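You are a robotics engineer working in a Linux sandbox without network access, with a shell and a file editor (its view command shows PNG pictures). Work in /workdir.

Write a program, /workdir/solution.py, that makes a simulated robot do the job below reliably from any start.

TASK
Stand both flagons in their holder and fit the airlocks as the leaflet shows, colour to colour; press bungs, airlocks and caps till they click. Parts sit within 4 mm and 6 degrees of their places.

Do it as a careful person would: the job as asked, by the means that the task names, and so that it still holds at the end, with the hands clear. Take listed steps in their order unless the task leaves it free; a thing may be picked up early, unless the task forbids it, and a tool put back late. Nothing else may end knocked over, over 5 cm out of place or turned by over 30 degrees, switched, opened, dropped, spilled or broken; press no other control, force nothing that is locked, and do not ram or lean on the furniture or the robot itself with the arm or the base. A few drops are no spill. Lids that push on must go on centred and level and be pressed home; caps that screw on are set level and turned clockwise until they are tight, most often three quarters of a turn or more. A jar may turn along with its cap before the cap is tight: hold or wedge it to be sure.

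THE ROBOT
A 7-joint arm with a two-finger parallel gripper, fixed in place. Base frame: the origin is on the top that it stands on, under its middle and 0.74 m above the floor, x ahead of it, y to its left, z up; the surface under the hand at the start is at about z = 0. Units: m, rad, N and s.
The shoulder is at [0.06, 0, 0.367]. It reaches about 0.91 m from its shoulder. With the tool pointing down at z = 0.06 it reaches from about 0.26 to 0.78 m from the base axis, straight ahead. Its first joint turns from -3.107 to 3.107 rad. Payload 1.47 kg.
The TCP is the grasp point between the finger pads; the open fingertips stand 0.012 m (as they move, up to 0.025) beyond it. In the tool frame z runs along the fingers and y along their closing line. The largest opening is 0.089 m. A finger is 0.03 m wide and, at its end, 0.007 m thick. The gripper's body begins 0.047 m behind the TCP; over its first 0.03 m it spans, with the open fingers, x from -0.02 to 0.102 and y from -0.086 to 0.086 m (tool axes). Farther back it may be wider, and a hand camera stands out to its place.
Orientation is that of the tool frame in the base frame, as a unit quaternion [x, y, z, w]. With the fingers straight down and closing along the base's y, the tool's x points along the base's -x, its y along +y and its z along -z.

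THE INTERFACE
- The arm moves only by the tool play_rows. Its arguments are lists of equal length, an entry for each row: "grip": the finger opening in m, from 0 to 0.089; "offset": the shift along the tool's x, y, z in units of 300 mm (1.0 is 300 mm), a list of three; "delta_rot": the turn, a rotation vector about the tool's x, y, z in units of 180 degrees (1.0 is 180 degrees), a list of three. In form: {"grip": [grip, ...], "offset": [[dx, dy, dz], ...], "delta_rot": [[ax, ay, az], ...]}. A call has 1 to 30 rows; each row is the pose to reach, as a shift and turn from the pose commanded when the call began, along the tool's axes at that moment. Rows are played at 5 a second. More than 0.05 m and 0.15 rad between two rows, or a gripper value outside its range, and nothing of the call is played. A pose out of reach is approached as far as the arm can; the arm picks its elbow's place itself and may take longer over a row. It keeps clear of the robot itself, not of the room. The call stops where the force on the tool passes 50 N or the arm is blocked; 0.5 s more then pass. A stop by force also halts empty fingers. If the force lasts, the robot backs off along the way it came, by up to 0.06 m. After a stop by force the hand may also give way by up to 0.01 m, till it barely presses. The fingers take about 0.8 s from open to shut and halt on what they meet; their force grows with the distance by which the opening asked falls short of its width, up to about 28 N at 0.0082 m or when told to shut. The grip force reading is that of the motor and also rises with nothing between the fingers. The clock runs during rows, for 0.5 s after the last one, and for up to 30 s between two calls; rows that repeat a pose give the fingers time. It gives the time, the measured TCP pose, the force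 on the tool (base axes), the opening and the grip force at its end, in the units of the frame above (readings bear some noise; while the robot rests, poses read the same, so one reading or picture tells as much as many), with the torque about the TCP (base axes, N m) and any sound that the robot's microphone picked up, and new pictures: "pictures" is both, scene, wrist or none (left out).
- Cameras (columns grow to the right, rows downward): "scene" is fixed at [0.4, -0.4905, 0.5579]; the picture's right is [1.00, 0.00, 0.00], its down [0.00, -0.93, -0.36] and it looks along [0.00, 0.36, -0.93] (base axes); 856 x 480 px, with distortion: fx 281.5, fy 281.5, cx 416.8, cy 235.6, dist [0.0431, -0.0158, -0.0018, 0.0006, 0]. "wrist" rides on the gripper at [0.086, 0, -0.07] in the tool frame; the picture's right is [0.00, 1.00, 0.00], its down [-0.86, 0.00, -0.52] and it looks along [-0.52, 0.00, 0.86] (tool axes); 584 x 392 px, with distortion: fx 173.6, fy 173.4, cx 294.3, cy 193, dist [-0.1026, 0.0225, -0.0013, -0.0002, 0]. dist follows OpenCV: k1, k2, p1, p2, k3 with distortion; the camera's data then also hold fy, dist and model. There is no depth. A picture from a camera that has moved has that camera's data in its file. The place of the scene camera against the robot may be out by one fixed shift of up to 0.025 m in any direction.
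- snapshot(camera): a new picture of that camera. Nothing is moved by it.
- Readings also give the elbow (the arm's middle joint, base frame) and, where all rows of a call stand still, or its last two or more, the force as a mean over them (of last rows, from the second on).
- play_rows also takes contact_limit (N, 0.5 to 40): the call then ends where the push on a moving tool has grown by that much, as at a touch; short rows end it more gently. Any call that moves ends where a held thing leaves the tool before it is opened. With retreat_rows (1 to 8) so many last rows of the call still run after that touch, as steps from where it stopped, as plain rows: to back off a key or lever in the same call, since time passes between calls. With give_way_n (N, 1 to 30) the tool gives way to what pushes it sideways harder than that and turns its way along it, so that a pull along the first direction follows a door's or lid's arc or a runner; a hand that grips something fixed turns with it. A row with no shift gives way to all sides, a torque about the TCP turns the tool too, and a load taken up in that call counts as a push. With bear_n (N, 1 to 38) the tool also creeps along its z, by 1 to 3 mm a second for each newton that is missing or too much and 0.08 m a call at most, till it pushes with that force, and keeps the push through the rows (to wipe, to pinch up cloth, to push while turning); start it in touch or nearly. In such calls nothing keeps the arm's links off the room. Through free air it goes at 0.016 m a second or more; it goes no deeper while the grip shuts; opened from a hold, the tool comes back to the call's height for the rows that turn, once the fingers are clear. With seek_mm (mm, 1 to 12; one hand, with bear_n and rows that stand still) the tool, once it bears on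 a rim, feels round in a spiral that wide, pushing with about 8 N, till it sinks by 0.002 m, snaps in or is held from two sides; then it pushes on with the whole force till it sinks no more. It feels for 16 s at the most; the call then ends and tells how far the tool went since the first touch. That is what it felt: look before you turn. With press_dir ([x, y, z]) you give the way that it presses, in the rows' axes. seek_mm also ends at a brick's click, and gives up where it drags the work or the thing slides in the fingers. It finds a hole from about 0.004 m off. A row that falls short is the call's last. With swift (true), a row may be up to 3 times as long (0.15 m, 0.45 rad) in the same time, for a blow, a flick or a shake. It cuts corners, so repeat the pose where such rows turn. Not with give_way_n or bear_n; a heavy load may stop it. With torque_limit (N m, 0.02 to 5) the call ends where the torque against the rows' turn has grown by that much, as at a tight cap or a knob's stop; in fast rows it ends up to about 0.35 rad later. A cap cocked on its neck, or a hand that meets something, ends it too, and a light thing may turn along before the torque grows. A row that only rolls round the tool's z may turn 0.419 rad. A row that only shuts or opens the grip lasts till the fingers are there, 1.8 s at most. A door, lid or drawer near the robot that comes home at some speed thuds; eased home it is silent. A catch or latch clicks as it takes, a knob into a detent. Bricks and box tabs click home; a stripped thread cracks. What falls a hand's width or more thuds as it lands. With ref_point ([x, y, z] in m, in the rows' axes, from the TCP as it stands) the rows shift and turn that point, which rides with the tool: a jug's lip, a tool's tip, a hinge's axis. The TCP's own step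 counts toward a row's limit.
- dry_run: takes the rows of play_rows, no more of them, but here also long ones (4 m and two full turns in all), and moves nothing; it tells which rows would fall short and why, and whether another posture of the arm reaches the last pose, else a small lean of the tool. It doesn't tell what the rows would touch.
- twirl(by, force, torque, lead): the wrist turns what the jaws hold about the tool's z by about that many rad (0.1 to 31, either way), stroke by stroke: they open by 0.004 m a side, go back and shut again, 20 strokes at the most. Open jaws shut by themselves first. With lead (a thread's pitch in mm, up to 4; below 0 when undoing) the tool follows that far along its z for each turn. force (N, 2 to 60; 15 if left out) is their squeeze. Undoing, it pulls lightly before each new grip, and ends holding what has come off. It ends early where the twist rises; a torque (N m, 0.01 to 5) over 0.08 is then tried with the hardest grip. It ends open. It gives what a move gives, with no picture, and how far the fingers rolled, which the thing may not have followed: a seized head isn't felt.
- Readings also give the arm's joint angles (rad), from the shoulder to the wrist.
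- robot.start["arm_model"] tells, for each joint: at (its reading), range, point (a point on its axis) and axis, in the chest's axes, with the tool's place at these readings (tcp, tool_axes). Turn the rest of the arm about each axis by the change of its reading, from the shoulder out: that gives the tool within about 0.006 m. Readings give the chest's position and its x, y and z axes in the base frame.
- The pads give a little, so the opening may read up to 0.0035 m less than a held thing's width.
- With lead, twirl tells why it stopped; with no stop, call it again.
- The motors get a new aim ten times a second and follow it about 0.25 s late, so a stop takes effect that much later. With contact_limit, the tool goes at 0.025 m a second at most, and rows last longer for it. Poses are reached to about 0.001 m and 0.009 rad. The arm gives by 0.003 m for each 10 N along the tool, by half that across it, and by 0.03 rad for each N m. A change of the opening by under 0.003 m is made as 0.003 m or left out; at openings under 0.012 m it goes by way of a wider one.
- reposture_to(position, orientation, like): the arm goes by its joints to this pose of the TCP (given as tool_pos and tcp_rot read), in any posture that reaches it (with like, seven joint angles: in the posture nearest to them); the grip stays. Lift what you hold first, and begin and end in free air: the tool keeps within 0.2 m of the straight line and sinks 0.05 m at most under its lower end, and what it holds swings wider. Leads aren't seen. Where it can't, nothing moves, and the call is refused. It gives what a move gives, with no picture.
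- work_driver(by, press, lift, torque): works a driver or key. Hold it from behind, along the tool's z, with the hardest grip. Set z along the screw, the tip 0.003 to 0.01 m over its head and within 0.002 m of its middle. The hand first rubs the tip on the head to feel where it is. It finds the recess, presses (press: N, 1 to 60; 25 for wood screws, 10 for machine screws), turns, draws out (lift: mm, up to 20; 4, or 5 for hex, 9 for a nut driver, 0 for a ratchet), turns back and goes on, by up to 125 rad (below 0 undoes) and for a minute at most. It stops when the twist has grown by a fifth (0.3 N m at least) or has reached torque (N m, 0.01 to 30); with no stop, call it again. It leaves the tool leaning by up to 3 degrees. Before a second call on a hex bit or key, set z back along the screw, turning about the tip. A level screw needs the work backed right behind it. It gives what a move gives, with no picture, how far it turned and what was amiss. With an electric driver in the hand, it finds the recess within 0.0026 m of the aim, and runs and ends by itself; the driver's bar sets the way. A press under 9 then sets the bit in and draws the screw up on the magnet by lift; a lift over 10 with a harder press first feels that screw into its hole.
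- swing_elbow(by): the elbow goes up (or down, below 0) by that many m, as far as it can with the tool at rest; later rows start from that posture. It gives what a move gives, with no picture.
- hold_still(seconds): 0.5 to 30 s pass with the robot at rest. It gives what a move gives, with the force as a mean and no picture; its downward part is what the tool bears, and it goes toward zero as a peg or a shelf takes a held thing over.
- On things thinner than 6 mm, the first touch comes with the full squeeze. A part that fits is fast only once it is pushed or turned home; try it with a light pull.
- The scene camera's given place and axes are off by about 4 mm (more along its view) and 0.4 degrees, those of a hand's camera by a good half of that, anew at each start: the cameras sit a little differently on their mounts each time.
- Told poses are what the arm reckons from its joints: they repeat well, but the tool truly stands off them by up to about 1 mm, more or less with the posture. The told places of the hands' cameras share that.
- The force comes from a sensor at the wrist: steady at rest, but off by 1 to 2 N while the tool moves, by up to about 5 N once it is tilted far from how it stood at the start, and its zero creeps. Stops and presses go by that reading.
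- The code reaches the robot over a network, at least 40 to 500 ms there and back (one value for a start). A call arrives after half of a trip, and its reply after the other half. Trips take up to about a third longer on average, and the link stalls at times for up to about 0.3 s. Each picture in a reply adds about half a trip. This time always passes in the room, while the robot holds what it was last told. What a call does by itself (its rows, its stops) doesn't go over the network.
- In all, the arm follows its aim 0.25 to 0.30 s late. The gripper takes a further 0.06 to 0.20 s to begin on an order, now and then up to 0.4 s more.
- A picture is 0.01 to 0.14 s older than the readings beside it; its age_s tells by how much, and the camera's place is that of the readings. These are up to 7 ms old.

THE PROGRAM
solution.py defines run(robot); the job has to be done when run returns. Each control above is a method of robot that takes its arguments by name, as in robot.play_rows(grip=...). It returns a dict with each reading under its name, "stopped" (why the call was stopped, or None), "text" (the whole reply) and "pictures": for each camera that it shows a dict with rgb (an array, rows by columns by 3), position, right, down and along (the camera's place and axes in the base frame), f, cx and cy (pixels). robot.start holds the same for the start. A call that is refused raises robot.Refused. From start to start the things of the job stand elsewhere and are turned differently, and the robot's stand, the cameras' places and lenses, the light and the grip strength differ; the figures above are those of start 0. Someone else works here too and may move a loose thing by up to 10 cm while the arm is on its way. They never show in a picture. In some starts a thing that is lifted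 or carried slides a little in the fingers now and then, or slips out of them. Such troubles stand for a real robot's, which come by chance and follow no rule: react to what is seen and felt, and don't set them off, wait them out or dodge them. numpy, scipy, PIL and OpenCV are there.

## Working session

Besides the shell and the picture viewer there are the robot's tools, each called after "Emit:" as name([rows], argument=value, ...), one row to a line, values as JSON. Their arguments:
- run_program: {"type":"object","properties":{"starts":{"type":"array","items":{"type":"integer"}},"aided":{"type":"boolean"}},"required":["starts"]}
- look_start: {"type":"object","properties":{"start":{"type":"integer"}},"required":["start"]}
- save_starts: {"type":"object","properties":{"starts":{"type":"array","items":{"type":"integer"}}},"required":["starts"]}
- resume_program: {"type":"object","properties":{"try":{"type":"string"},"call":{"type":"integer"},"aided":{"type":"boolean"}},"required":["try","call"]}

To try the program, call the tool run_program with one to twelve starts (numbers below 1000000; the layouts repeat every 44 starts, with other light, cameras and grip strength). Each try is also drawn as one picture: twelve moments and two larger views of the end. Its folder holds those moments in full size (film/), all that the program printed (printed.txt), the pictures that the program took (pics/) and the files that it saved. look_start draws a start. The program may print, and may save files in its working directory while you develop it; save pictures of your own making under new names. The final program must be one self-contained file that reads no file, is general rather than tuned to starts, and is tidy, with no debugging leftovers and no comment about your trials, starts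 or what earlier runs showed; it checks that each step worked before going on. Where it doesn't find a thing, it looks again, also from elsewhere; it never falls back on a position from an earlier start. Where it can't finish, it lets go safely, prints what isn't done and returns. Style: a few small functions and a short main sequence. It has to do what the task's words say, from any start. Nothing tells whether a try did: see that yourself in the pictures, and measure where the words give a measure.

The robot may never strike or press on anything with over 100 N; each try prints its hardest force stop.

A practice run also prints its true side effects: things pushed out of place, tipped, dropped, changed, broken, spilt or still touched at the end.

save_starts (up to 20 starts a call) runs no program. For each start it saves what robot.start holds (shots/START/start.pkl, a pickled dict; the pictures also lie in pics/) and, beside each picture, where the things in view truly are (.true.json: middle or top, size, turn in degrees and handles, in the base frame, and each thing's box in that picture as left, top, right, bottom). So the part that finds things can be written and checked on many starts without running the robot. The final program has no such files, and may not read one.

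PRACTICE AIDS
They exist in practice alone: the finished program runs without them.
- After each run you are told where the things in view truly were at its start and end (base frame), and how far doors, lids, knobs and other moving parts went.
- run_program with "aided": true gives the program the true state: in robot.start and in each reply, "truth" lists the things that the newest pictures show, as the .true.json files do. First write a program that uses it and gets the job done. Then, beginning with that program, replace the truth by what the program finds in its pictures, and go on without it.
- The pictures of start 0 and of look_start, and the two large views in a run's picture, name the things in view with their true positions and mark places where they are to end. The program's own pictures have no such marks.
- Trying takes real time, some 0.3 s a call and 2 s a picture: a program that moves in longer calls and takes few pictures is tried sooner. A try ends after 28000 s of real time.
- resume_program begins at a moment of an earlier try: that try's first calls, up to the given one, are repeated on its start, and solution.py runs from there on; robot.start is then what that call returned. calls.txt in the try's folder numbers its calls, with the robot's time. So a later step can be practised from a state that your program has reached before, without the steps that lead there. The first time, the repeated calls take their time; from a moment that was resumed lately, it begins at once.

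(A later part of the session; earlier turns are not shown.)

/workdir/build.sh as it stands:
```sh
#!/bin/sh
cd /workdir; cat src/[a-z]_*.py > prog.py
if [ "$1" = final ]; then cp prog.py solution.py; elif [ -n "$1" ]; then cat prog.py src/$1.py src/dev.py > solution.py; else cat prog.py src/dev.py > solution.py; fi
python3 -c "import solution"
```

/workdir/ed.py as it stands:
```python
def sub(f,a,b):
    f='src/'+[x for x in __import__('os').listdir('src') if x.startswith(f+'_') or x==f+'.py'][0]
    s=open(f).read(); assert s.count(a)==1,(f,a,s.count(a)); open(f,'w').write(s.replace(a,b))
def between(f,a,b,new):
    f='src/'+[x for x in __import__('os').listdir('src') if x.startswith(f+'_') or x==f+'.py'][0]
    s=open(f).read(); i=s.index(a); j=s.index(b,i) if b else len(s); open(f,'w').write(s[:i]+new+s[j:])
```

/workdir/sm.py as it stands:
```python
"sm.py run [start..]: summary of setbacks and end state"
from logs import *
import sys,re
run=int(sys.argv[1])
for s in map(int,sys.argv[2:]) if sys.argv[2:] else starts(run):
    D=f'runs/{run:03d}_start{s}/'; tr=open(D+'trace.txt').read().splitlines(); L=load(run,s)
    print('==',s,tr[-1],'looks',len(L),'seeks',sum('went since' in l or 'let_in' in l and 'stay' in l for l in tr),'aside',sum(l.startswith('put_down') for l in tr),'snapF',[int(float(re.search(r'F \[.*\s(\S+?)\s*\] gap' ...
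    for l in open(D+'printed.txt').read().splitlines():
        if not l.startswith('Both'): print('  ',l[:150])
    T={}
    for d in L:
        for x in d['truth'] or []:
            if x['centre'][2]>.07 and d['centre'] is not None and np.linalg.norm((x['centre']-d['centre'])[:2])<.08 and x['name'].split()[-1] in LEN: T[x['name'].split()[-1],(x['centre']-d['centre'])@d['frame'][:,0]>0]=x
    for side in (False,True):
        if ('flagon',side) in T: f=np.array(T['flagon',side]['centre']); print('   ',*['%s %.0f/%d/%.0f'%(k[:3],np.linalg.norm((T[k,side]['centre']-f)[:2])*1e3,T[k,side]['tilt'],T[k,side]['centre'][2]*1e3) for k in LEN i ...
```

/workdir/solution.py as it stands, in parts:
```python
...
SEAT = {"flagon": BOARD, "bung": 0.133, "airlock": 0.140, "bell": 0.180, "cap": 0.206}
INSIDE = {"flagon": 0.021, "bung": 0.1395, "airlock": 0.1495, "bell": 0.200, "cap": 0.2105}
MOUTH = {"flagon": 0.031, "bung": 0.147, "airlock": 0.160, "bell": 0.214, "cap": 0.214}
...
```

Emit:
run_program(starts=[684712,356069,669847,452049,13482,827035,552151,896751,846113,309818,212298,777213], aided=true)

```text
start 684712: the program ran to its end; ended at 734 s after 321 calls; force stops 0; side effects: none; picture: runs/052_start684712/film.png
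truly, at the start (base frame, m): flower brew flagon middle [0.269, -0.319, 0.068], turned -49.0 degrees; airlock bell middle [0.276, -0.412, 0.016], turned 137.0 degrees; root brew flagon middle [0.158, -0.664, 0.068], turned -102.0 degrees; airlock bell middle [0.036, -0.195, 0.016], turned 119.0 degrees; yellow bung middle [0.225, -0.547, 0.014], turned 77.0 degrees; yellow airlock middle [-0.059, -0.672, 0.017], turned -155.0 degrees; yellow airlock cap middle [0.184, -0.477, 0.006], turned 130.0 degrees; red bung middle [0.31, -0.149, 0.014], turned 75.0 degrees; red airlock middle [0.012, -0.533, 0.017], turned -24.0 degrees; red airlock cap middle [0.07, -0.655, 0.006], turned -95.0 degrees; airlock block middle [-0.017, -0.41, 0.017], turned 90.0 degrees
truly, at the end (base frame, m): flower brew flagon middle [0.108, -0.473, 0.08], turned -50.0 degrees; airlock bell middle [0.108, -0.473, 0.196], turned 89.0 degrees; root brew flagon middle [0.107, -0.347, 0.08], turned -117.0 degrees; airlock bell middle [0.108, -0.347, 0.196], turned 90.0 degrees; yellow bung middle [0.108, -0.473, 0.147], turned 38.0 degrees; yellow airlock middle [0.108, -0.473, 0.177], turned 180.0 degrees; yellow airlock cap middle [0.108, -0.473, 0.212], turned 130.0 degrees; red bung middle [0.107, -0.347, 0.147], turned 73.0 degrees; red airlock middle [0.107, -0.347, 0.177], turned 25.0 degrees; red airlock cap middle [0.107, -0.347, 0.212], turned -72.0 degrees; airlock block middle [-0.017, -0.41, 0.017], turned 90.0 degrees; airlock leaflet middle [-0.216, -0.4, 0.133], turned 94.0 degrees
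Both flagons stand in the holder with their airlocks fitted.

start 356069: the program ran to its end; ended at 749 s after 383 calls; force stops 0; side effects: none; picture: runs/052_start356069/film.png
truly, at the start (base frame, m): flower brew flagon middle [0.34, -0.165, 0.068], turned -72.0 degrees; airlock bell middle [-0.028, -0.601, 0.016], turned 79.0 degrees; root brew flagon middle [0.069, -0.559, 0.068], turned 16.0 degrees; airlock bell middle [0.215, -0.425, 0.016], turned 53.0 degrees; yellow bung middle [0.021, -0.655, 0.014], turned -59.0 degrees; yellow airlock middle [-0.024, -0.458, 0.017], turned -39.0 degrees; yellow airlock cap middle [0.322, -0.447, 0.006], turned 3.0 degrees; red bung middle [0.242, -0.191, 0.014], turned -131.0 degrees; red airlock middle [0.036, -0.353, 0.016], turned -180.0 degrees; red airlock cap middle [0.016, -0.209, 0.006], turned -7.0 degrees; airlock leaflet middle [-0.203, -0.382, 0.133], turned 90.0 degrees; airlock block middle [-0.007, -0.351, 0.017], turned 96.0 degrees
truly, at the end (base frame, m): flower brew flagon middle [0.109, -0.421, 0.08], turned -132.0 degrees; airlock bell middle [0.11, -0.297, 0.196], turned 29.0 degrees; root brew flagon middle [0.109, -0.298, 0.08], turned -7.0 degrees; airlock bell middle [0.108, -0.421, 0.196], turned 20.0 degrees; yellow bung middle [0.109, -0.421, 0.147], turned -98.0 degrees; yellow airlock middle [0.109, -0.421, 0.177], turned -2.0 degrees; yellow airlock cap middle [0.109, -0.421, 0.212], turned -57.0 degrees; red bung middle [0.109, -0.298, 0.147], turned -151.0 degrees; red airlock middle [0.109, -0.298, 0.177], turned -177.0 degrees; red airlock cap middle [0.109, -0.298, 0.212], turned 48.0 degrees; airlock block middle [-0.007, -0.351, 0.017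], turned 96.0 degrees; airlock leaflet middle [-0.203, -0.382, 0.133], turned 90.0 degrees
Setback: the red flagon is not where it was.
Both flagons stand in the holder with their airlocks fitted.

start 669847: the program ran to its end; ended at 727 s after 367 calls; force stops 0; side effects: none; picture: runs/052_start669847/film.png
truly, at the start (base frame, m): flower brew flagon middle [0.742, 0.143, 0.068], turned 179.0 degrees; airlock bell middle [0.302, 0.265, 0.016], turned -174.0 degrees; root brew flagon middle [0.465, 0.119, 0.068], turned 58.0 degrees; airlock bell middle [0.481, 0.305, 0.016], turned -62.0 degrees; yellow bung middle [0.337, 0.132, 0.014], turned 58.0 degrees; yellow airlock middle [0.326, 0.411, 0.017], turned 177.0 degrees; yellow airlock cap middle [0.374, 0.303, 0.006], turned 26.0 degrees; red bung middle [0.56, 0.102, 0.014], turned 177.0 degrees; red airlock middle [0.67, 0.42, 0.017], turned 35.0 degrees; red airlock cap middle [0.761, 0.261, 0.006], turned 36.0 degrees; airlock block middle [0.54, 0.367, 0.017], turned 0.0 degrees; airlock leaflet middle [0.549, 0.57, 0.133], turned 0.0 degrees; leaf blotter middle [0.158, 0.287, 0.016], turned 90.0 degrees; short slatted rest middle [0.115, 0.287, 0.007], turned 0.0 degrees
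truly, at the end (base frame, m): flower brew flagon middle [0.478, 0.241, 0.08], turned 164.0 degrees; airlock bell middle [0.602, 0.242, 0.196], turned -156.0 degrees; root brew flagon middle [0.602, 0.242, 0.08], turned 118.0 degrees; airlock bell middle [0.479, 0.239, 0.196], turned -59.0 degrees; yellow bung middle [0.478, 0.241, 0.147], turned 89.0 degrees; yellow airlock middle [0.478, 0.241, 0.177], turned 149.0 degrees; yellow airlock cap middle [0.478, 0.241, 0.212], turned -18.0 degrees; red bung middle [0.602, 0.242, 0.147], turned -161.0 degrees; red airlock middle [0.602, 0.242, 0.177], turned 120.0 degrees; red airlock cap middle [0.602, 0.242, 0.212], turned 81.0 degrees; airlock block middle [0.54, 0.367, 0.017], turned 0.0 degrees; airlock leaflet middle [0.549, 0.57, 0.133], turned 0.0 degrees
Setback: the red flagon is not where it was.
Both flagons stand in the holder with their airlocks fitted.

start 452049: the program ran to its end; ended at 641 s after 346 calls; force stops 0; side effects: none; picture: runs/052_start452049/film.png
truly, at the start (base frame, m): flower brew flagon middle [0.049, -0.255, 0.068], turned 111.0 degrees; airlock bell middle [0.294, -0.558, 0.016], turned -18.0 degrees; root brew flagon middle [0.057, -0.71, 0.068], turned -59.0 degrees; airlock bell middle [0.278, -0.46, 0.016], turned -1.0 degrees; yellow bung middle [0.349, -0.677, 0.014], turned -52.0 degrees; yellow airlock middle [-0.07, -0.559, 0.017], turned -166.0 degrees; yellow airlock cap middle [0.345, -0.519, 0.006], turned 18.0 degrees; red bung middle [0.238, -0.398, 0.014], turned -91.0 degrees; red airlock middle [0.253, -0.544, 0.017], turned -164.0 degrees; red airlock cap middle [-0.006, -0.35, 0.006], turned 167.0 degrees
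truly, at the end (base frame, m): flower brew flagon middle [0.109, -0.523, 0.08], turned 65.0 degrees; airlock bell middle [0.107, -0.398, 0.196], turned -84.0 degrees; root brew flagon middle [0.107, -0.399, 0.08], turned -119.0 degrees; yellow bung middle [0.109, -0.523, 0.147], turned -98.0 degrees; yellow airlock middle [0.109, -0.523, 0.177], turned -179.0 degrees; yellow airlock cap middle [0.109, -0.523, 0.212], turned -34.0 degrees; red bung middle [0.107, -0.399, 0.147], turned -119.0 degrees; red airlock middle [0.107, -0.399, 0.177], turned 89.0 degrees; red airlock cap middle [0.107, -0.399, 0.212], turned -141.0 degrees; airlock block middle [-0.017, -0.46, 0.017], turned 90.0 degrees; airlock leaflet middle [-0.233, -0.458, 0.133], turned 91.0 degrees
Both flagons stand in the holder with their airlocks fitted.

start 13482: the program ran to its end; ended at 814 s after 386 calls; force stops 0; side effects: none; picture: runs/052_start13482/film.png
truly, at the start (base frame, m): flower brew flagon middle [0.396, -0.041, 0.068], turned -3.0 degrees; airlock bell middle [0.587, -0.504, 0.016], turned 73.0 degrees; root brew flagon middle [0.379, -0.515, 0.068], turned 127.0 degrees; airlock bell middle [0.101, -0.296, 0.016], turned 148.0 degrees; yellow bung middle [0.571, -0.331, 0.014], turned -163.0 degrees; yellow airlock middle [0.502, -0.445, 0.017], turned -75.0 degrees; yellow airlock cap middle [0.503, -0.279, 0.006], turned -59.0 degrees; red bung middle [0.184, -0.243, 0.014], turned -29.0 degrees; red airlock middle [0.519, -0.334, 0.017], turned -41.0 degrees; red airlock cap middle [0.49, -0.141, 0.006], turned -168.0 degrees; airlock block middle [0.278, -0.373, 0.017], turned 135.0 degrees; airlock leaflet middle [0.121, -0.518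, 0.133], turned 135.0 degrees
truly, at the end (base frame, m): flower brew flagon middle [0.41, -0.328, 0.08], turned -19.0 degrees; airlock bell middle [0.323, -0.242, 0.196], turned 168.0 degrees; root brew flagon middle [0.322, -0.241, 0.08], turned 126.0 degrees; airlock bell middle [0.409, -0.33, 0.196], turned 147.0 degrees; yellow bung middle [0.41, -0.328, 0.147], turned -173.0 degrees; yellow airlock middle [0.41, -0.328, 0.177], turned -114.0 degrees; yellow airlock cap middle [0.41, -0.328, 0.212], turned -81.0 degrees; red bung middle [0.322, -0.241, 0.147], turned -26.0 degrees; red airlock middle [0.322, -0.241, 0.177], turned -106.0 degrees; red airlock cap middle [0.322, -0.241, 0.212], turned -153.0 degrees; airlock block middle [0.278, -0.373, 0.017], turned 135.0 degrees; airlock leaflet middle [0.121, -0.518, 0.133], turned 135.0 degrees
Both flagons stand in the holder with their airlocks fitted.

start 827035: the program ran to its end; ended at 703 s after 351 calls; force stops 0; side effects: none; picture: runs/052_start827035/film.png
truly, at the start (base frame, m): flower brew flagon middle [0.119, -0.267, 0.068], turned 58.0 degrees; airlock bell middle [0.397, -0.596, 0.016], turned 109.0 degrees; root brew flagon middle [0.104, -0.673, 0.068], turned 98.0 degrees; airlock bell middle [0.399, -0.23, 0.016], turned -122.0 degrees; yellow bung middle [0.329, -0.553, 0.014], turned -123.0 degrees; yellow airlock middle [0.03, -0.515, 0.016], turned 40.0 degrees; yellow airlock cap middle [0.018, -0.563, 0.006], turned -149.0 degrees; red bung middle [0.464, -0.396, 0.014], turned -120.0 degrees; red airlock middle [0.271, -0.257, 0.017], turned 36.0 degrees; red airlock cap middle [0.351, -0.412, 0.006], turned 6.0 degrees; airlock leaflet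 middle [-0.134, -0.451, 0.133], turned 90.0 degrees; airlock block middle [0.083, -0.46, 0.017], turned 90.0 degrees
truly, at the end (base frame, m): flower brew flagon middle [0.208, -0.523, 0.08], turned 10.0 degrees; root brew flagon middle [0.209, -0.398, 0.08], turned 58.0 degrees; airlock bell middle [0.21, -0.521, 0.196], turned -119.0 degrees; yellow bung middle [0.208, -0.523, 0.147], turned -151.0 degrees; yellow airlock middle [0.208, -0.523, 0.177], turned -15.0 degrees; yellow airlock cap middle [0.208, -0.523, 0.212], turned -141.0 degrees; red bung middle [0.209, -0.398, 0.147], turned -173.0 degrees; red airlock middle [0.209, -0.398, 0.177], turned -21.0 degrees; red airlock cap middle [0.209, -0.398, 0.212], turned 21.0 degrees; airlock block middle [0.083, -0.46, 0.017], turned 90.0 degrees; airlock leaflet middle [-0.134, -0.451, 0.133], turned 90.0 degrees
Both flagons stand in the holder with their airlocks fitted.

start 552151: the program ran to its end; ended at 833 s after 386 calls; force stops 0; side effects: none; picture: runs/052_start552151/film.png
truly, at the start (base frame, m): flower brew flagon middle [0.195, -0.269, 0.068], turned -177.0 degrees; airlock bell middle [0.485, -0.094, 0.016], turned 114.0 degrees; root brew flagon middle [0.69, -0.313, 0.068], turned -54.0 degrees; airlock bell middle [0.434, -0.126, 0.016], turned 103.0 degrees; yellow bung middle [0.735, -0.148, 0.014], turned -84.0 degrees; yellow airlock middle [0.418, -0.322, 0.017], turned 4.0 degrees; yellow airlock cap middle [0.664, -0.109, 0.006], turned 143.0 degrees; red bung middle [0.284, -0.109, 0.014], turned -126.0 degrees; red airlock middle [0.319, -0.332, 0.017], turned 123.0 degrees; red airlock cap middle [0.567, -0.397, 0.006], turned 73.0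 degrees
truly, at the end (base frame, m): flower brew flagon middle [0.523, -0.242, 0.08], turned -63.0 degrees; root brew flagon middle [0.397, -0.242, 0.08], turned -108.0 degrees; yellow bung middle [0.523, -0.242, 0.147], turned -144.0 degrees; yellow airlock middle [0.523, -0.242, 0.177], turned -114.0 degrees; yellow airlock cap middle [0.523, -0.242, 0.212], turned 105.0 degrees; red bung middle [0.397, -0.242, 0.147], turned -179.0 degrees; red airlock middle [0.397, -0.242, 0.177], turned -105.0 degrees; red airlock cap middle [0.397, -0.242, 0.212], turned 125.0 degrees; airlock block middle [0.46, -0.367, 0.017], turned -180.0 degrees; airlock leaflet middle [0.328, -0.55, 0.133], turned -180.0 degrees
Setback: the yellow flagon did not go in.
Both flagons stand in the holder with their airlocks fitted.

start 896751: the program ran to its end; ended at 749 s after 373 calls; force stops 0; side effects: none; picture: runs/052_start896751/film.png
truly, at the start (base frame, m): flower brew flagon middle [0.27, 0.127, 0.068], turned -114.0 degrees; airlock bell middle [0.442, -0.421, 0.016], turned 15.0 degrees; root brew flagon middle [0.576, -0.155, 0.068], turned -163.0 degrees; airlock bell middle [0.352, -0.302, 0.016], turned -65.0 degrees; yellow bung middle [0.523, -0.47, 0.014], turned 10.0 degrees; yellow airlock middle [0.318, -0.072, 0.017], turned 170.0 degrees; yellow airlock cap middle [0.485, -0.349, 0.006], turned 126.0 degrees; red bung middle [0.443, -0.145, 0.014], turned -88.0 degrees; red airlock middle [0.289, -0.401, 0.017], turned 147.0 degrees; red airlock cap middle [0.349, 0.034, 0.006], turned 70.0 degrees; airlock block middle [0.278, -0.302, 0.017], turned 135.0 degrees
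truly, at the end (base frame, m): flower brew flagon middle [0.41, -0.258, 0.08], turned -106.0 degrees; airlock bell middle [0.323, -0.169, 0.196], turned 16.0 degrees; root brew flagon middle [0.322, -0.169, 0.08], turned 113.0 degrees; airlock bell middle [0.412, -0.258, 0.196], turned -62.0 degrees; yellow bung middle [0.41, -0.258, 0.147], turned 26.0 degrees; yellow airlock middle [0.41, -0.258, 0.177], turned 135.0 degrees; yellow airlock cap middle [0.41, -0.258, 0.212], turned 164.0 degrees; red bung middle [0.322, -0.169, 0.147], turned -105.0 degrees; red airlock middle [0.322, -0.169, 0.177], turned -134.0 degrees; red airlock cap middle [0.322, -0.169, 0.212], turned 32.0 degrees; airlock block middle [0.278, -0.302, 0.017], turned 135.0 degrees; airlock leaflet middle [0.107, -0.423, 0.133], turned 135.0 degrees
Setback: the yellow airlock is not where it was.
Setback: the red flagon did not come up (stopped in row 5: the held thing left the tool; the commanded pose is now the measured one).
Both flagons stand in the holder with their airlocks fitted.

start 846113: the program ran to its end; ended at 616 s after 337 calls; force stops 0; side effects: none; picture: runs/052_start846113/film.png
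truly, at the start (base frame, m): flower brew flagon middle [0.049, -0.255, 0.068], turned 111.0 degrees; airlock bell middle [0.294, -0.558, 0.016], turned -18.0 degrees; root brew flagon middle [0.057, -0.71, 0.068], turned -59.0 degrees; airlock bell middle [0.278, -0.46, 0.016], turned -1.0 degrees; yellow bung middle [0.349, -0.677, 0.014], turned -52.0 degrees; yellow airlock middle [-0.07, -0.559, 0.017], turned -166.0 degrees; yellow airlock cap middle [0.345, -0.519, 0.006], turned 18.0 degrees; red bung middle [0.238, -0.398, 0.014], turned -91.0 degrees; red airlock middle [0.253, -0.544, 0.017], turned -164.0 degrees; red airlock cap middle [-0.006, -0.35, 0.006], turned 167.0 degrees; airlock leaflet middle [-0.233, -0.458, 0.133], turned 91.0 degrees; airlock block middle [-0.017, -0.46, 0.017], turned 90.0 degrees
truly, at the end (base frame, m): flower brew flagon middle [0.108, -0.523, 0.08], turned 60.0 degrees; root brew flagon middle [0.107, -0.399, 0.08], turned -109.0 degrees; yellow bung middle [0.108, -0.523, 0.147], turned -97.0 degrees; yellow airlock middle [0.108, -0.523, 0.177], turned -178.0 degrees; yellow airlock cap middle [0.108, -0.523, 0.212], turned -35.0 degrees; red bung middle [0.107, -0.399, 0.147], turned -120.0 degrees; red airlock middle [0.107, -0.399, 0.177], turned 89.0 degrees; red airlock cap middle [0.107, -0.399, 0.212], turned -141.0 degrees; airlock block middle [-0.017, -0.46, 0.017], turned 90.0 degrees; airlock leaflet middle [-0.233, -0.458, 0.133], turned 91.0 degrees
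Both flagons stand in the holder with their airlocks fitted.

start 309818: the program ran to its end; ended at 725 s after 383 calls; force stops 0; side effects: none; picture: runs/052_start309818/film.png
truly, at the start (base frame, m): flower brew flagon middle [0.135, -0.192, 0.068], turned 86.0 degrees; airlock bell middle [0.14, -0.41, 0.016], turned -62.0 degrees; root brew flagon middle [0.285, -0.667, 0.068], turned 8.0 degrees; airlock bell middle [0.26, -0.205, 0.016], turned 60.0 degrees; yellow bung middle [0.381, -0.408, 0.014], turned 173.0 degrees; yellow airlock middle [0.31, -0.449, 0.017], turned -19.0 degrees; yellow airlock cap middle [0.029, -0.547, 0.006], turned -80.0 degrees; red bung middle [0.375, -0.136, 0.014], turned 165.0 degrees; red airlock middle [0.104, -0.322, 0.017], turned -49.0 degrees; red airlock cap middle [0.322, -0.307, 0.006], turned -132.0 degrees
truly, at the end (base frame, m): flower brew flagon middle [0.207, -0.472, 0.08], turned 11.0 degrees; airlock bell middle [0.207, -0.471, 0.196], turned -51.0 degrees; root brew flagon middle [0.208, -0.349, 0.08], turned -76.0 degrees; airlock bell middle [0.21, -0.348, 0.196], turned 0.0 degrees; yellow bung middle [0.207, -0.472, 0.147], turned -180.0 degrees; yellow airlock middle [0.207, -0.472, 0.177], turned 73.0 degrees; yellow airlock cap middle [0.207, -0.472, 0.212], turned -34.0 degrees; red bung middle [0.208, -0.349, 0.147], turned 87.0 degrees; red airlock middle [0.208, -0.349, 0.177], turned -176.0 degrees; red airlock cap middle [0.208, -0.349, 0.212], turned -119.0 degrees; airlock block middle [0.083, -0.41, 0.017], turned 90.0 degrees; airlock leaflet middle [-0.121, -0.41, 0.133], turned 90.0 degrees
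Setback: the yellow airlock is not where it was.
Setback: the arm was stopped on its way (the held thing left the tool; the commanded pose is now the measured one).
Both flagons stand in the holder with their airlocks fitted.

start 212298: the program ran to its end; ended at 636 s after 336 calls; force stops 0; side effects: none; picture: runs/052_start212298/film.png
truly, at the start (base frame, m): flower brew flagon middle [0.378, -0.043, 0.068], turned -41.0 degrees; airlock bell middle [0.468, -0.143, 0.016], turned 129.0 degrees; root brew flagon middle [0.346, -0.423, 0.068], turned 155.0 degrees; airlock bell middle [0.202, -0.02, 0.016], turned 105.0 degrees; yellow bung middle [0.585, -0.282, 0.014], turned -161.0 degrees; yellow airlock middle [0.471, -0.251, 0.017], turned 125.0 degrees; yellow airlock cap middle [0.403, -0.332, 0.006], turned 55.0 degrees; red bung middle [0.309, 0.062, 0.014], turned 35.0 degrees; red airlock middle [0.372, -0.222, 0.033], turned 93.0 degrees; red airlock cap middle [0.162, -0.279, 0.006], turned 41.0 degrees; airlock block middle [0.242, -0.267, 0.017], turned 135.0 degrees; airlock leaflet middle [0.109, -0.438, 0.133], turned 135.0 degrees; leaf blotter middle [0.569, -0.48, 0.016], turned -135.0 degrees; short slatted rest middle [0.6, -0.511, 0.007], turned 135.0 degrees
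truly, at the end (base frame, m): flower brew flagon middle [0.375, -0.222, 0.08], turned -86.0 degrees; airlock bell middle [0.375, -0.222, 0.196], turned 142.0 degrees; root brew flagon middle [0.286, -0.134, 0.08], turned -78.0 degrees; airlock bell middle [0.288, -0.134, 0.196], turned 101.0 degrees; yellow bung middle [0.375, -0.222, 0.147], turned 153.0 degrees; yellow airlock middle [0.375, -0.222, 0.177], turned 75.0 degrees; yellow airlock cap middle [0.375, -0.222, 0.212], turned 92.0 degrees; red bung middle [0.286, -0.134, 0.147], turned 21.0 degrees; red airlock middle [0.286, -0.134, 0.177], turned -123.0 degrees; red airlock cap middle [0.286, -0.134, 0.212], turned -19.0 degrees; airlock block middle [0.242, -0.267, 0.017], turned 135.0 degrees; airlock leaflet middle [0.109, -0.438, 0.133], turned 135.0 degrees
Both flagons stand in the holder with their airlocks fitted.

start 777213: the program ran to its end; ended at 686 s after 346 calls; force stops 0; side effects: none; picture: runs/052_start777213/film.png
truly, at the start (base frame, m): flower brew flagon middle [0.427, 0.319, 0.068], turned 131.0 degrees; airlock bell middle [0.681, 0.248, 0.016], turned -24.0 degrees; root brew flagon middle [0.749, 0.071, 0.068], turned 179.0 degrees; airlock bell middle [0.257, 0.211, 0.016], turned -157.0 degrees; yellow bung middle [0.58, 0.229, 0.014], turned -174.0 degrees; yellow airlock middle [0.659, 0.172, 0.017], turned -111.0 degrees; yellow airlock cap middle [0.622, 0.369, 0.006], turned 176.0 degrees; red bung middle [0.55, 0.323, 0.014], turned -178.0 degrees; red airlock middle [0.398, 0.185, 0.049], turned -150.0 degrees; red airlock cap middle [0.586, 0.059, 0.006], turned -127.0 degrees; airlock leaflet middle [0.489, -0.175, 0.133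], turned 179.0 degrees; airlock block middle [0.46, 0.033, 0.017], turned -180.0 degrees
truly, at the end (base frame, m): flower brew flagon middle [0.522, 0.159, 0.08], turned 93.0 degrees; airlock bell middle [0.523, 0.159, 0.196], turned 13.0 degrees; root brew flagon middle [0.398, 0.158, 0.08], turned -173.0 degrees; airlock bell middle [0.4, 0.157, 0.196], turned -144.0 degrees; yellow bung middle [0.522, 0.159, 0.147], turned 148.0 degrees; yellow airlock middle [0.522, 0.159, 0.177], turned -60.0 degrees; yellow airlock cap middle [0.522, 0.159, 0.212], turned 155.0 degrees; red bung middle [0.398, 0.158, 0.147], turned 130.0 degrees; red airlock middle [0.398, 0.158, 0.177], turned 3.0 degrees; red airlock cap middle [0.398, 0.158, 0.212], turned -51.0 degrees; airlock block middle [0.46, 0.033, 0.017], turned -180.0 degrees; airlock leaflet middle [0.489, -0.175, 0.133], turned 179.0 degrees
Both flagons stand in the holder with their airlocks fitted.
```

```bash
cd /workdir && rm -rf src_bak12 && cp -r src src_bak12 && python3 t8.py 52; python3 t8.py 052 2>&1 | tail -15; cat t8.py; python3 sm.py 52 2>&1 | tail -30
```

```text
52 13482 0 insp6fi:2.2/0
52 13482 1 insp7fi:1.4/0
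52 212298 0 insp6fi:0.0/0
52 212298 1 insp7fi:0.0/0 insp9fi:2.0/0
52 309818 0 insp6fi:1.0/0
52 309818 1 insp7fi:2.2/0
52 356069 0 insp6fi:1.0/0
52 356069 1 insp7fi:1.4/0
52 452049 0 insp6fi:2.0/0
52 452049 1 insp7fi:1.0/0
52 552151 0 insp6fi:1.0/0
52 552151 1 insp7fi:1.4/0
52 669847 0 insp6fi:2.2/0
52 669847 1 insp7fi:0.0/0
52 684712 0 insp6fi:0.0/0
52 684712 1 insp7fi:1.0/0
52 777213 0 insp6fi:1.0/0
52 777213 1 insp7fi:1.4/0 insp9fi:2.2/0
52 827035 0 insp6fi:2.8/0
52 827035 1 insp7fi:1.0/0
52 846113 0 insp6fi:1.0/0
52 846113 1 insp7fi:1.0/0 insp9fi:1.4/0
52 896751 0 insp6fi:1.4/0 insp8fi:2.0/0
52 896751 1 insp7fi:0.0/0 insp9pr:1.0/0
52 452049 1 insp7fi:1.0/0
52 552151 0 insp6fi:1.0/0
52 552151 1 insp7fi:1.4/0
52 669847 0 insp6fi:2.2/0
52 669847 1 insp7fi:0.0/0
52 684712 0 insp6fi:0.0/0
52 684712 1 insp7fi:1.0/0
52 777213 0 insp6fi:1.0/0
52 777213 1 insp7fi:1.4/0 insp9fi:2.2/0
52 827035 0 insp6fi:2.8/0
52 827035 1 insp7fi:1.0/0
52 846113 0 insp6fi:1.0/0
52 846113 1 insp7fi:1.0/0 insp9fi:1.4/0
52 896751 0 insp6fi:1.4/0 insp8fi:2.0/0
52 896751 1 insp7fi:0.0/0 insp9pr:1.0/0
from logs import *
import sys
for run in map(int,sys.argv[1:]):
  for s in starts(run):
    L=load(run,s); tr=open(f'runs/{run:03d}_start{s}/trace.txt').read()
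    for k in (0,1):
        o=[]
        for i,d in enumerate(L):
            if d['centre'] is None: continue
            c=rings_of(d)[k].foot; t=[x for x in d['truth'] or [] if np.linalg.norm((x['centre']-c)[:2])<.01]
            b=[x for x in t if 'bell' in x['name'] and x['centre'][2]<.2]; a=[x for x in t if x['name'].endswith('flagon')]
            if b and a:
                m='%.1f/%d'%(np.linalg.norm(np.subtract(b[0]['centre'],a[0]['centre'])[:2])*1e3,b[0]['tilt'])
                if not o or o[-1].split(':')[1]!=m: o.append(f"{d['tag'][0][:4]}{len(d['done'])}{d['tag'][1][:2]}:{m}")
        if o: print(run,s,k,*o)
    fla 0/0/80 bun 0/0/147 air 0/0/177 bel 1/0/196 cap 0/0/212
    fla 0/0/80 bun 0/0/147 air 0/0/177 bel 1/0/196 cap 0/0/212
== 452049 real 1008 cpu 94 looks 60 seeks 4 aside 1 snapF [27, 26, 28, 23, 22, 16]
    fla 0/0/80 bun 0/0/147 air 0/0/177 bel 2/0/196 cap 0/0/212
    fla 0/0/80 bun 0/0/147 air 0/0/177 bel 1/0/196 cap 0/0/212
== 552151 real 1278 cpu 115 looks 66 seeks 9 aside 2 snapF [22, 24, 4, 26, 27, 24]
   Setback: the yellow flagon did not go in.
    fla 0/0/80 bun 0/0/147 air 0/0/177 bel 1/0/196 cap 0/0/212
    fla 0/0/80 bun 0/0/147 air 0/0/177 bel 1/0/196 cap 0/0/212
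== 669847 real 1105 cpu 101 looks 68 seeks 3 aside 1 snapF [22, 18, 22, 29, 14, 21]
   Setback: the red flagon is not where it was.
    fla 0/0/80 bun 0/0/147 air 0/0/177 bel 2/0/196 cap 0/0/212
    fla 0/0/80 bun 0/0/147 air 0/0/177 bel 0/0/196 cap 0/0/212
== 684712 real 1086 cpu 95 looks 55 seeks 7 aside 0 snapF [22, 27, 23, 24, 24, 22]
    fla 0/0/80 bun 0/0/147 air 0/0/177 bel 0/0/196 cap 0/0/212
    fla 0/0/80 bun 0/0/147 air 0/0/177 bel 1/0/196 cap 0/0/212
== 777213 real 1056 cpu 96 looks 60 seeks 4 aside 1 snapF [22, 31, 17, 22, 21, 13]
    fla 0/0/80 bun 0/0/147 air 0/0/177 bel 1/0/196 cap 0/0/212
    fla 0/0/80 bun 0/0/147 air 0/0/177 bel 2/0/196 cap 0/0/212
== 827035 real 1063 cpu 92 looks 60 seeks 3 aside 1 snapF [23, 24, 25, 22, 21, 28]
    fla 0/0/80 bun 0/0/147 air 0/0/177 bel 3/0/196 cap 0/0/212
    fla 0/0/80 bun 0/0/147 air 0/0/177 bel 1/0/196 cap 0/0/212
== 846113 real 1002 cpu 91 looks 60 seeks 4 aside 1 snapF [19, 34, 25, 26, 15, 12]
    fla 0/0/80 bun 0/0/147 air 0/0/177 bel 1/0/196 cap 0/0/212
    fla 0/0/80 bun 0/0/147 air 0/0/177 bel 1/0/196 cap 0/0/212
== 896751 real 1144 cpu 122 looks 70 seeks 1 aside 1 snapF [25, 21, 19, 16, 22, 17]
   Setback: the yellow airlock is not where it was.
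   Setback: the red flagon did not come up (stopped in row 5: the held thing left the tool; the commanded pose is now the measured one).
    fla 0/0/80 bun 0/0/147 air 0/0/177 bel 2/0/196 cap 0/0/212
    fla 0/0/80 bun 0/0/147 air 0/0/177 bel 1/0/196 cap 0/0/212
```

```bash
cd /workdir && grep -n "did not go in" -B14 -A12 runs/052_start552151/trace.txt | cut -c1-230 | head -60; sed -n 1,45p runs/052_start552151/calls.txt | cut -c1-200 | tail -32
```

```text
115-  59 stay grip p [ 195.1 -268.9  132.6] F [-0.3  0.2  1. ] gap 38.7 
116-  60 shift pick p [ 194.8 -268.5  182.1] F [-0.2  0.2 -4.8] gap 38.4 
117-pick yellow flagon ok
118-  61 reposture travel p [ 349.2 -297.4  204.6] F [-0.1  0.2 -4.6] gap 38.4  [-0.84, 0.01, 0.04, 2.42, -0.0, 0.7, -0.4]
119-  62 reposture travel p [ 521.3 -241.8  198.1] F [ 0.2  0.  -4.6] gap 38.1  [-0.48, 0.33, 0.0, 2.01, -0.01, 0.8, -0.74]
120-LOOK 16 insert fit
121-sight_load [ 521.9 -242.3   66.4] [-0.   0.3 57.3] err [-1.1 -0.9  9.9] truetilt 2
122-align yellow ring 0.56 [ 522.  -241.8   12. ]
123-sight_mouth [ 522.  -241.8   12. ] 
124-  64 shift bring p [ 521.2 -241.5  166.5] F [-0.2  0.  -4.5] gap 38.1 
125-  65 shift let_in p [ 521.4 -241.7  166.1] F [-0.7 -0.5 -3.9] gap 38.1 stopped in row 3: the force on the tool changed by as much as was asked; the commanded pose now lies on the row's line, as far along as the tool got
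126-  66 stay let_in p [ 521.3 -241.8  166. ] F [-0.8 -0.5 -2.7] gap 38.1 
127-  67 stay let_in p [ 521.1 -241.9  154.5] F [-0.2  0.5 -1.7] gap 38.1 stopped in row 10: it sank and bears again, or is held from two sides; the commanded pose is now the measured one the tool went since the first touch: [-0.0
128-  68 stay let_in p [ 519.6 -246.6  155.9] F [ 1.6  2.6 -1.4] gap 38.1  the tool went since the first touch: [-0.0019, -0.0042, 0.0013]
129:!! insert the yellow flagon did not go in
130:!! fit the yellow flagon did not go in
131-  69 shift let_go p [ 519.  -247.5  204.7] F [ 0.   0.2 -4.8] gap 38.4 
132-choose_grip yellow flagon lean 0 flip 1 low 0.108 play 0.022 cost 0.6
133-  70 reposture travel p [ 348.4 -338.2  204.5] F [-0.1  0.  -4.7] gap 38.4  [-0.74, 0.1, -0.13, 2.31, 0.03, 0.74, -1.28]
134-  71 reposture travel p [ 179.4 -342.1  192.6] F [ 0.  -0.1 -4.8] gap 38.4  [-1.17, -0.13, -0.07, 2.62, -0.01, 0.65, -1.75]
135-  72 shift put_down p [ 179.3 -341.2  144. ] F [-0.1  0.2 -3.1] gap 38.4 stopped in row 22: the force on the tool changed by as much as was asked; the commanded pose now lies on the row's line, as far along as the tool got
136-  73 stay grip p [ 179.4 -341.5  144.3] F [-0.4  0.2  0.2] gap 42.0 
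137-  74 stay grip p [ 179.5 -341.5  144.2] F [-0.3  0.   0. ] gap 51.9 
138-  75 shift release p [ 179.5 -342.2  194.1] F [0. 0. 0.] gap 51.9 
139-put_down ok
140-  76 reposture travel p [ 200.7 -333.1  209.4] F [-0.3  0.5 -0.2] gap 51.9  [-1.13, -0.17, -0.04, 2.59, -0.01, 0.72, -1.56]
141-LOOK 17 look_at look_round
142-  78 reposture travel p [ 186.6 -333.9  209.8] F [ 0.  -0.1  0. ] gap 51.9  [-1.23, -0.18, 0.02, 2.61, 0.01, 0.72, -0.3]
14 24.8 s reposture_to
15 26.4 s reposture_to
16 27.4 s play_rows
17 29.5 s reposture_to
18 31.3 s reposture_to
19 32.4 s play_rows
20 34.8 s reposture_to
21 36.9 s reposture_to
22 38.0 s play_rows
23 39.9 s reposture_to
24 41.5 s reposture_to
25 42.6 s play_rows
26 45.1 s reposture_to
27 46.2 s play_rows
28 77.5 s play_rows
29 80.2 s reposture_to
30 81.3 s play_rows
31 84.9 s play_rows
32 86.0 s play_rows
33 88.9 s play_rows
34 91.1 s play_rows
35 92.9 s play_rows
36 100.8 s reposture_to
37 103.1 s reposture_to
38 104.8 s reposture_to
39 110.9 s play_rows
40 113.1 s play_rows
41 114.8 s play_rows
42 116.8 s play_rows
43 119.5 s reposture_to
44 122.0 s reposture_to
45 123.0 s play_rows
```

```bash
cd /workdir && python3 - <<'E'
from ed import *
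sub('e','INSIDE = {"flagon": 0.021,','INSIDE = {"flagon": 0.025,')
E
./build.sh final && cp solution.py final_run53.py && rm -rf src_bak12 && cp -r src src_bak12 && wc -l solution.py && awk 'length>120' solution.py; grep -n "open(\|pickle\|truth\|import " solution.py; python3 -m pyflakes solution.py 2>/dev/null; python3 - <<'E'
import random,glob,re
used={int(re.findall(r'\d+',d.split('/')[-1])[-1]) for d in glob.glob('/workdir/runs/*')+glob.glob('/workdir/shots/*') if re.findall(r'\d+',d.split('/')[-1])}
r=random.SystemRandom(); print([x for x in (r.randrange(1000,1000000) for _ in range(14)) if x not in used][:12])
E
```

```text
1457 solution.py
2:from contextlib import suppress
3:from copy import copy
4:from dataclasses import dataclass, replace
5:from functools import cache
6:from itertools import pairwise, product
8:import cv2
9:import numpy as np
10:from scipy.ndimage import distance_transform_edt, gaussian_filter1d
11:from scipy.optimize import least_squares
12:from scipy.sparse.csgraph import dijkstra
13:from scipy.spatial import KDTree
14:from scipy.spatial.transform import Rotation
[881961, 412132, 998464, 858534, 520254, 697259, 88270, 267066, 924434, 804940, 861912, 637854]
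```

```bash
cd /workdir && grep -n '#\|"""' solution.py | cut -c1-170
```

```text
1:"""Stand two flagons in their holder, then fit each with its bung, airlock, bell and cap."""
20:# Every part is round. A band is: from height, to height, outer radius at those two, inner radius (mm), material.
33:# A point on each part's axis that shows one material from every side: its height (mm) and that material.
40:    """A step did not work."""
43:# ---------------------------------------------------------------- geometry
62:    """The smallest turn that takes one direction onto another."""
69:    """Rows: two directions across the axis, the first on the given side, and the axis."""
83:    """Signed distance from a shape, given by how far a point exceeds each of its bounds."""
126:        """Points round both ends of each band."""
158:    """Low things of unknown shape, which cover these spots of the table."""
168:    """How far the fingertips stand beyond the TCP at this opening."""
178:    """Points of the tips, pads and links of both fingers, in the tool frame."""
186:# ---------------------------------------------------------------- seeing
193:    """Redness, yellowness and brightness, as logarithms."""
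199:    """A first guess at the table's colour."""
205:    """How much each pixel looks like each material, judged against the colour of the table."""
221:    """A picture and its camera. cover tells for each pixel the height under which nothing can be seen there."""
229:        """The camera's place and axes, corrected for how it sits on its mount."""
244:        """The same view with whatever these blocks of points cover left out, up to this height."""
255:        """How much the material shows at these points, and whether they are in sight."""
267:    """Score from 0 to 1 for each guess. probes(view) yields: material, if it should show, points, their weight."""
284:    """Score, spot and turn with which the probes (material, if it should show, points) fit the pictures best."""
296:    """For each material: points seen on it and just beside it, from every ten degrees off the axis."""
320:    """How well each of these poses of the part agrees with the colours in the pictures."""
340:    """Lightness on these circles round the part's axis, in a row for each spoke."""
345:    """How much a rim stands out round a darker middle at the top of a bell or cap. Middling if the top isn't seen."""
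354:    """Height of the part's foot over whatever it rests on."""
361:    """The feet, raised where the part would reach under the table."""
366:    """The best separate poses of the part, with its heart over these spots, in these stances (axis, floor)."""
392:    """The part's edges that show from the eye: points counted from its foot, directions, the band on each side."""
417:    """For each point: the pixel of a fitting edge near it, the direction across that edge, and how clear it is."""
440:    """Shift and tilt the parts till their outlines lie on edges in the pictures; returns the share that does.
442:    leeway tells how far heart and axis may plausibly go along the base's axes."""
477:    """Try poses round the part's present one, and keep the one that fits the colours best."""
495:    """Bring the part's pose into line with the pictures, and tell how well they show it there: over 1 is enough."""
502:# ---------------------------------------------------------------- the arm
509:# For each joint: about how far the hand goes for a turn of one radian, and the most that it turns in one move.
518:    """The steepest way up that keeps a thing between the fingers."""
524:    """The robot's calls, its last readings and its kinematics."""
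544:        """Move straight by this way, and turn by this rotation, both in base axes. Returns why it stopped."""
560:        """Go to these joint angles, and tell if the robot was willing to."""
572:        """For each set of joint angles: the tool's position and rotation, and each joint's place and axis."""
584:        """Joint angles for these poses, with the elbow up unless others are given to start from.
586:        Also returns how far the joints are from their limits, which is negative where a pose can't be taken."""
608:# ---------------------------------------------------------------- the workplace
613:# Height of each part's foot when it is home, safely inside, and at the mouth that it enters. In the leaflet's order.
620:    """What is known of the things on the table, and moves that keep clear of them."""
631:        """A grid on the table between bounds counted from the holder: towards the red ring, and towards the leaflet."""
638:        """All that is in the way of the part."""
645:        """What the part goes into, of what has been put together so far."""
649:        """The part where it belongs."""
667:        """For each posture: the least room left round the arm, the hand and a load given in the tool frame.
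669:        With skim, the fingers and the load only have to stay above the table."""
687:        """A cost for each pose and those at these heights over it, which grows near obstacles and the joints' limits.
689:        More room is asked for once the fingers have touched something. Returns the last joint angles, and the costs."""
702:        """The present posture, the goal, and clear ones to pass through: over those two, or high with the hand down."""
714:        """A cost for going straight between two postures, which grows near obstacles and where a flagon is tilted."""
728:        """Postures on the cheapest way from here to the goal, in short steps, or none if there is no way."""
746:        """Go to the cheapest of these postures that the arm can get to, and tell which one that is."""
753:        """Take a picture of the target, from about this distance and side, and with about this lean of the hand."""
771:# ---------------------------------------------------------------- finding things
782:    """The yellow and the red ring, if the picture shows them at the right distance from each other."""
792:    """Rise clear of everything and find the holder: if need be from higher, turned round, or by the fixed camera."""
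802:    """Pictures from as many of these sights (target, distance, side) as the arm can get to."""
820:    """Take the table's colour from the stretch round the holder, and judge the pictures by that."""
828:    """Find how the camera sits on its mount, and just where the rings are."""
838:    """Put the leaflets that are seen in the place of the wide margin kept from them so far."""
855:    """Note the wooden block, and whatever else lies pale on the table and is no part."""
873:    """Groups of ways in which such a part may rest, each as axis and floor. The usual ones come first."""
884:    """For each point: whether something like the part showed there while the part itself was elsewhere."""
891:    """Set the part's pose to the best one that the pictures show over these spots, and tell if there is one."""
897:        """Clear of solid things, and, for a small part, off the table only by the holder and the block."""
919:    """Find the loose parts that aren't where they were, the big ones first."""
941:    """Tell if the pictures show the part on its seat, and note just where."""
954:    """Set the part's pose to the guess that fits the pictures best once it is refined, and tell how well it does."""
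961:    """Tell if the part lies across the mouth that it belongs in, and note just how."""
970:    """Look whether the part sits on its stack, if only askew."""
988:    """Settle from close by how a small part rests and which end is which. Tells if it shows there at all."""
1004:    """Look for the part round this place, and tell if it is there."""
1014:    """Go and look at whatever faintly resembles the part and has not been looked at lately."""
1024:    """Look for the part on its stack or round where it was last, and else all over the table.
1026:    The whole table is also looked over after many setbacks, and where a flagon fell and may have scattered things."""
1045:# ---------------------------------------------------------------- taking and putting
1047:# Where the pads may sit on each part: from height, to height, and the width there. The spare holds only move it.
1057:    """A way to hold a part: where, how far the hand leans off its axis, which way round, and how wide it opens."""
1067:        """Tool positions and rotations for a hand that comes from each of these sides."""
1081:        """The part in the tool frame, once it is held."""
1087:    """How far the hand may lean off the part's axis in order to bring it to the goal, the best angles first."""
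1098:    """The grips that suit both the part's pose and its goal, each with a cost."""
1122:    """Tool positions and rotations that bring the load to the goal, from every side that suits the goal."""
1136:    """The best grip for taking the part to one of the goals, the sides it may come from, and postures over them.
1138:    Repeated setbacks give the lesser grips a turn."""
1158:    """Come down on the part in stages, checking each time where it is. A slanting view tells little of distance."""
1179:    """Take the part in a grip that lets it be put at one of the goals."""
1201:    """Correct by sight the place of what the load goes into."""
1210:    """Check by sight whether the part has slid down in the fingers."""
1220:    """Move the load's foot to this point, and turn it onto this axis."""
1227:    """Let go of the part where it is, and draw the hand up clear of it."""
1237:    """A cost for each spot, which is low on a bare stretch of table within easy reach."""
1246:    """Groups of poses for the part on the handiest spot near this point: standing if it can, and lying."""
1254:    """Set the held part down on a bare stretch of table, turned so that it can be taken from there to its seat."""
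1269:    """Lower the load into its mouth. Where it catches on the rim, lean on it lightly, then feel for the way in."""
1281:    """Carry the held part over its mouth, line it up by sight, and let it in."""
1297:    """Check by sight that the part is on its seat. A bell only shows from above."""
1306:    """Hover so that the fingertips can come down on the point and go on this way. Returns the TCP's offset from it."""
1317:    """Short free ways along the table on which the part does not roll, the best ones first."""
1328:    """Push a part that no grip suits into the open with the shut fingertips: from behind, or else by its top."""
1346:    """Push on the part's top with the fingertips till it clicks, holding the hand against the arm's outward give."""
1368:# ---------------------------------------------------------------- the job
1371:    """Move the part, or first a neighbour that hems it in, to a bare stretch of table."""
1387:    """Move the part aside if it is in the flagons' way, or could not be taken once they stand."""
1399:    """Take the part in a grip that lets it be fitted, moving it or its neighbours first if need be."""
1421:    """Empty the hand gently, and draw it up."""
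1431:    """Carry out the step. After a setback, let go, find the part in question, and try again."""
```

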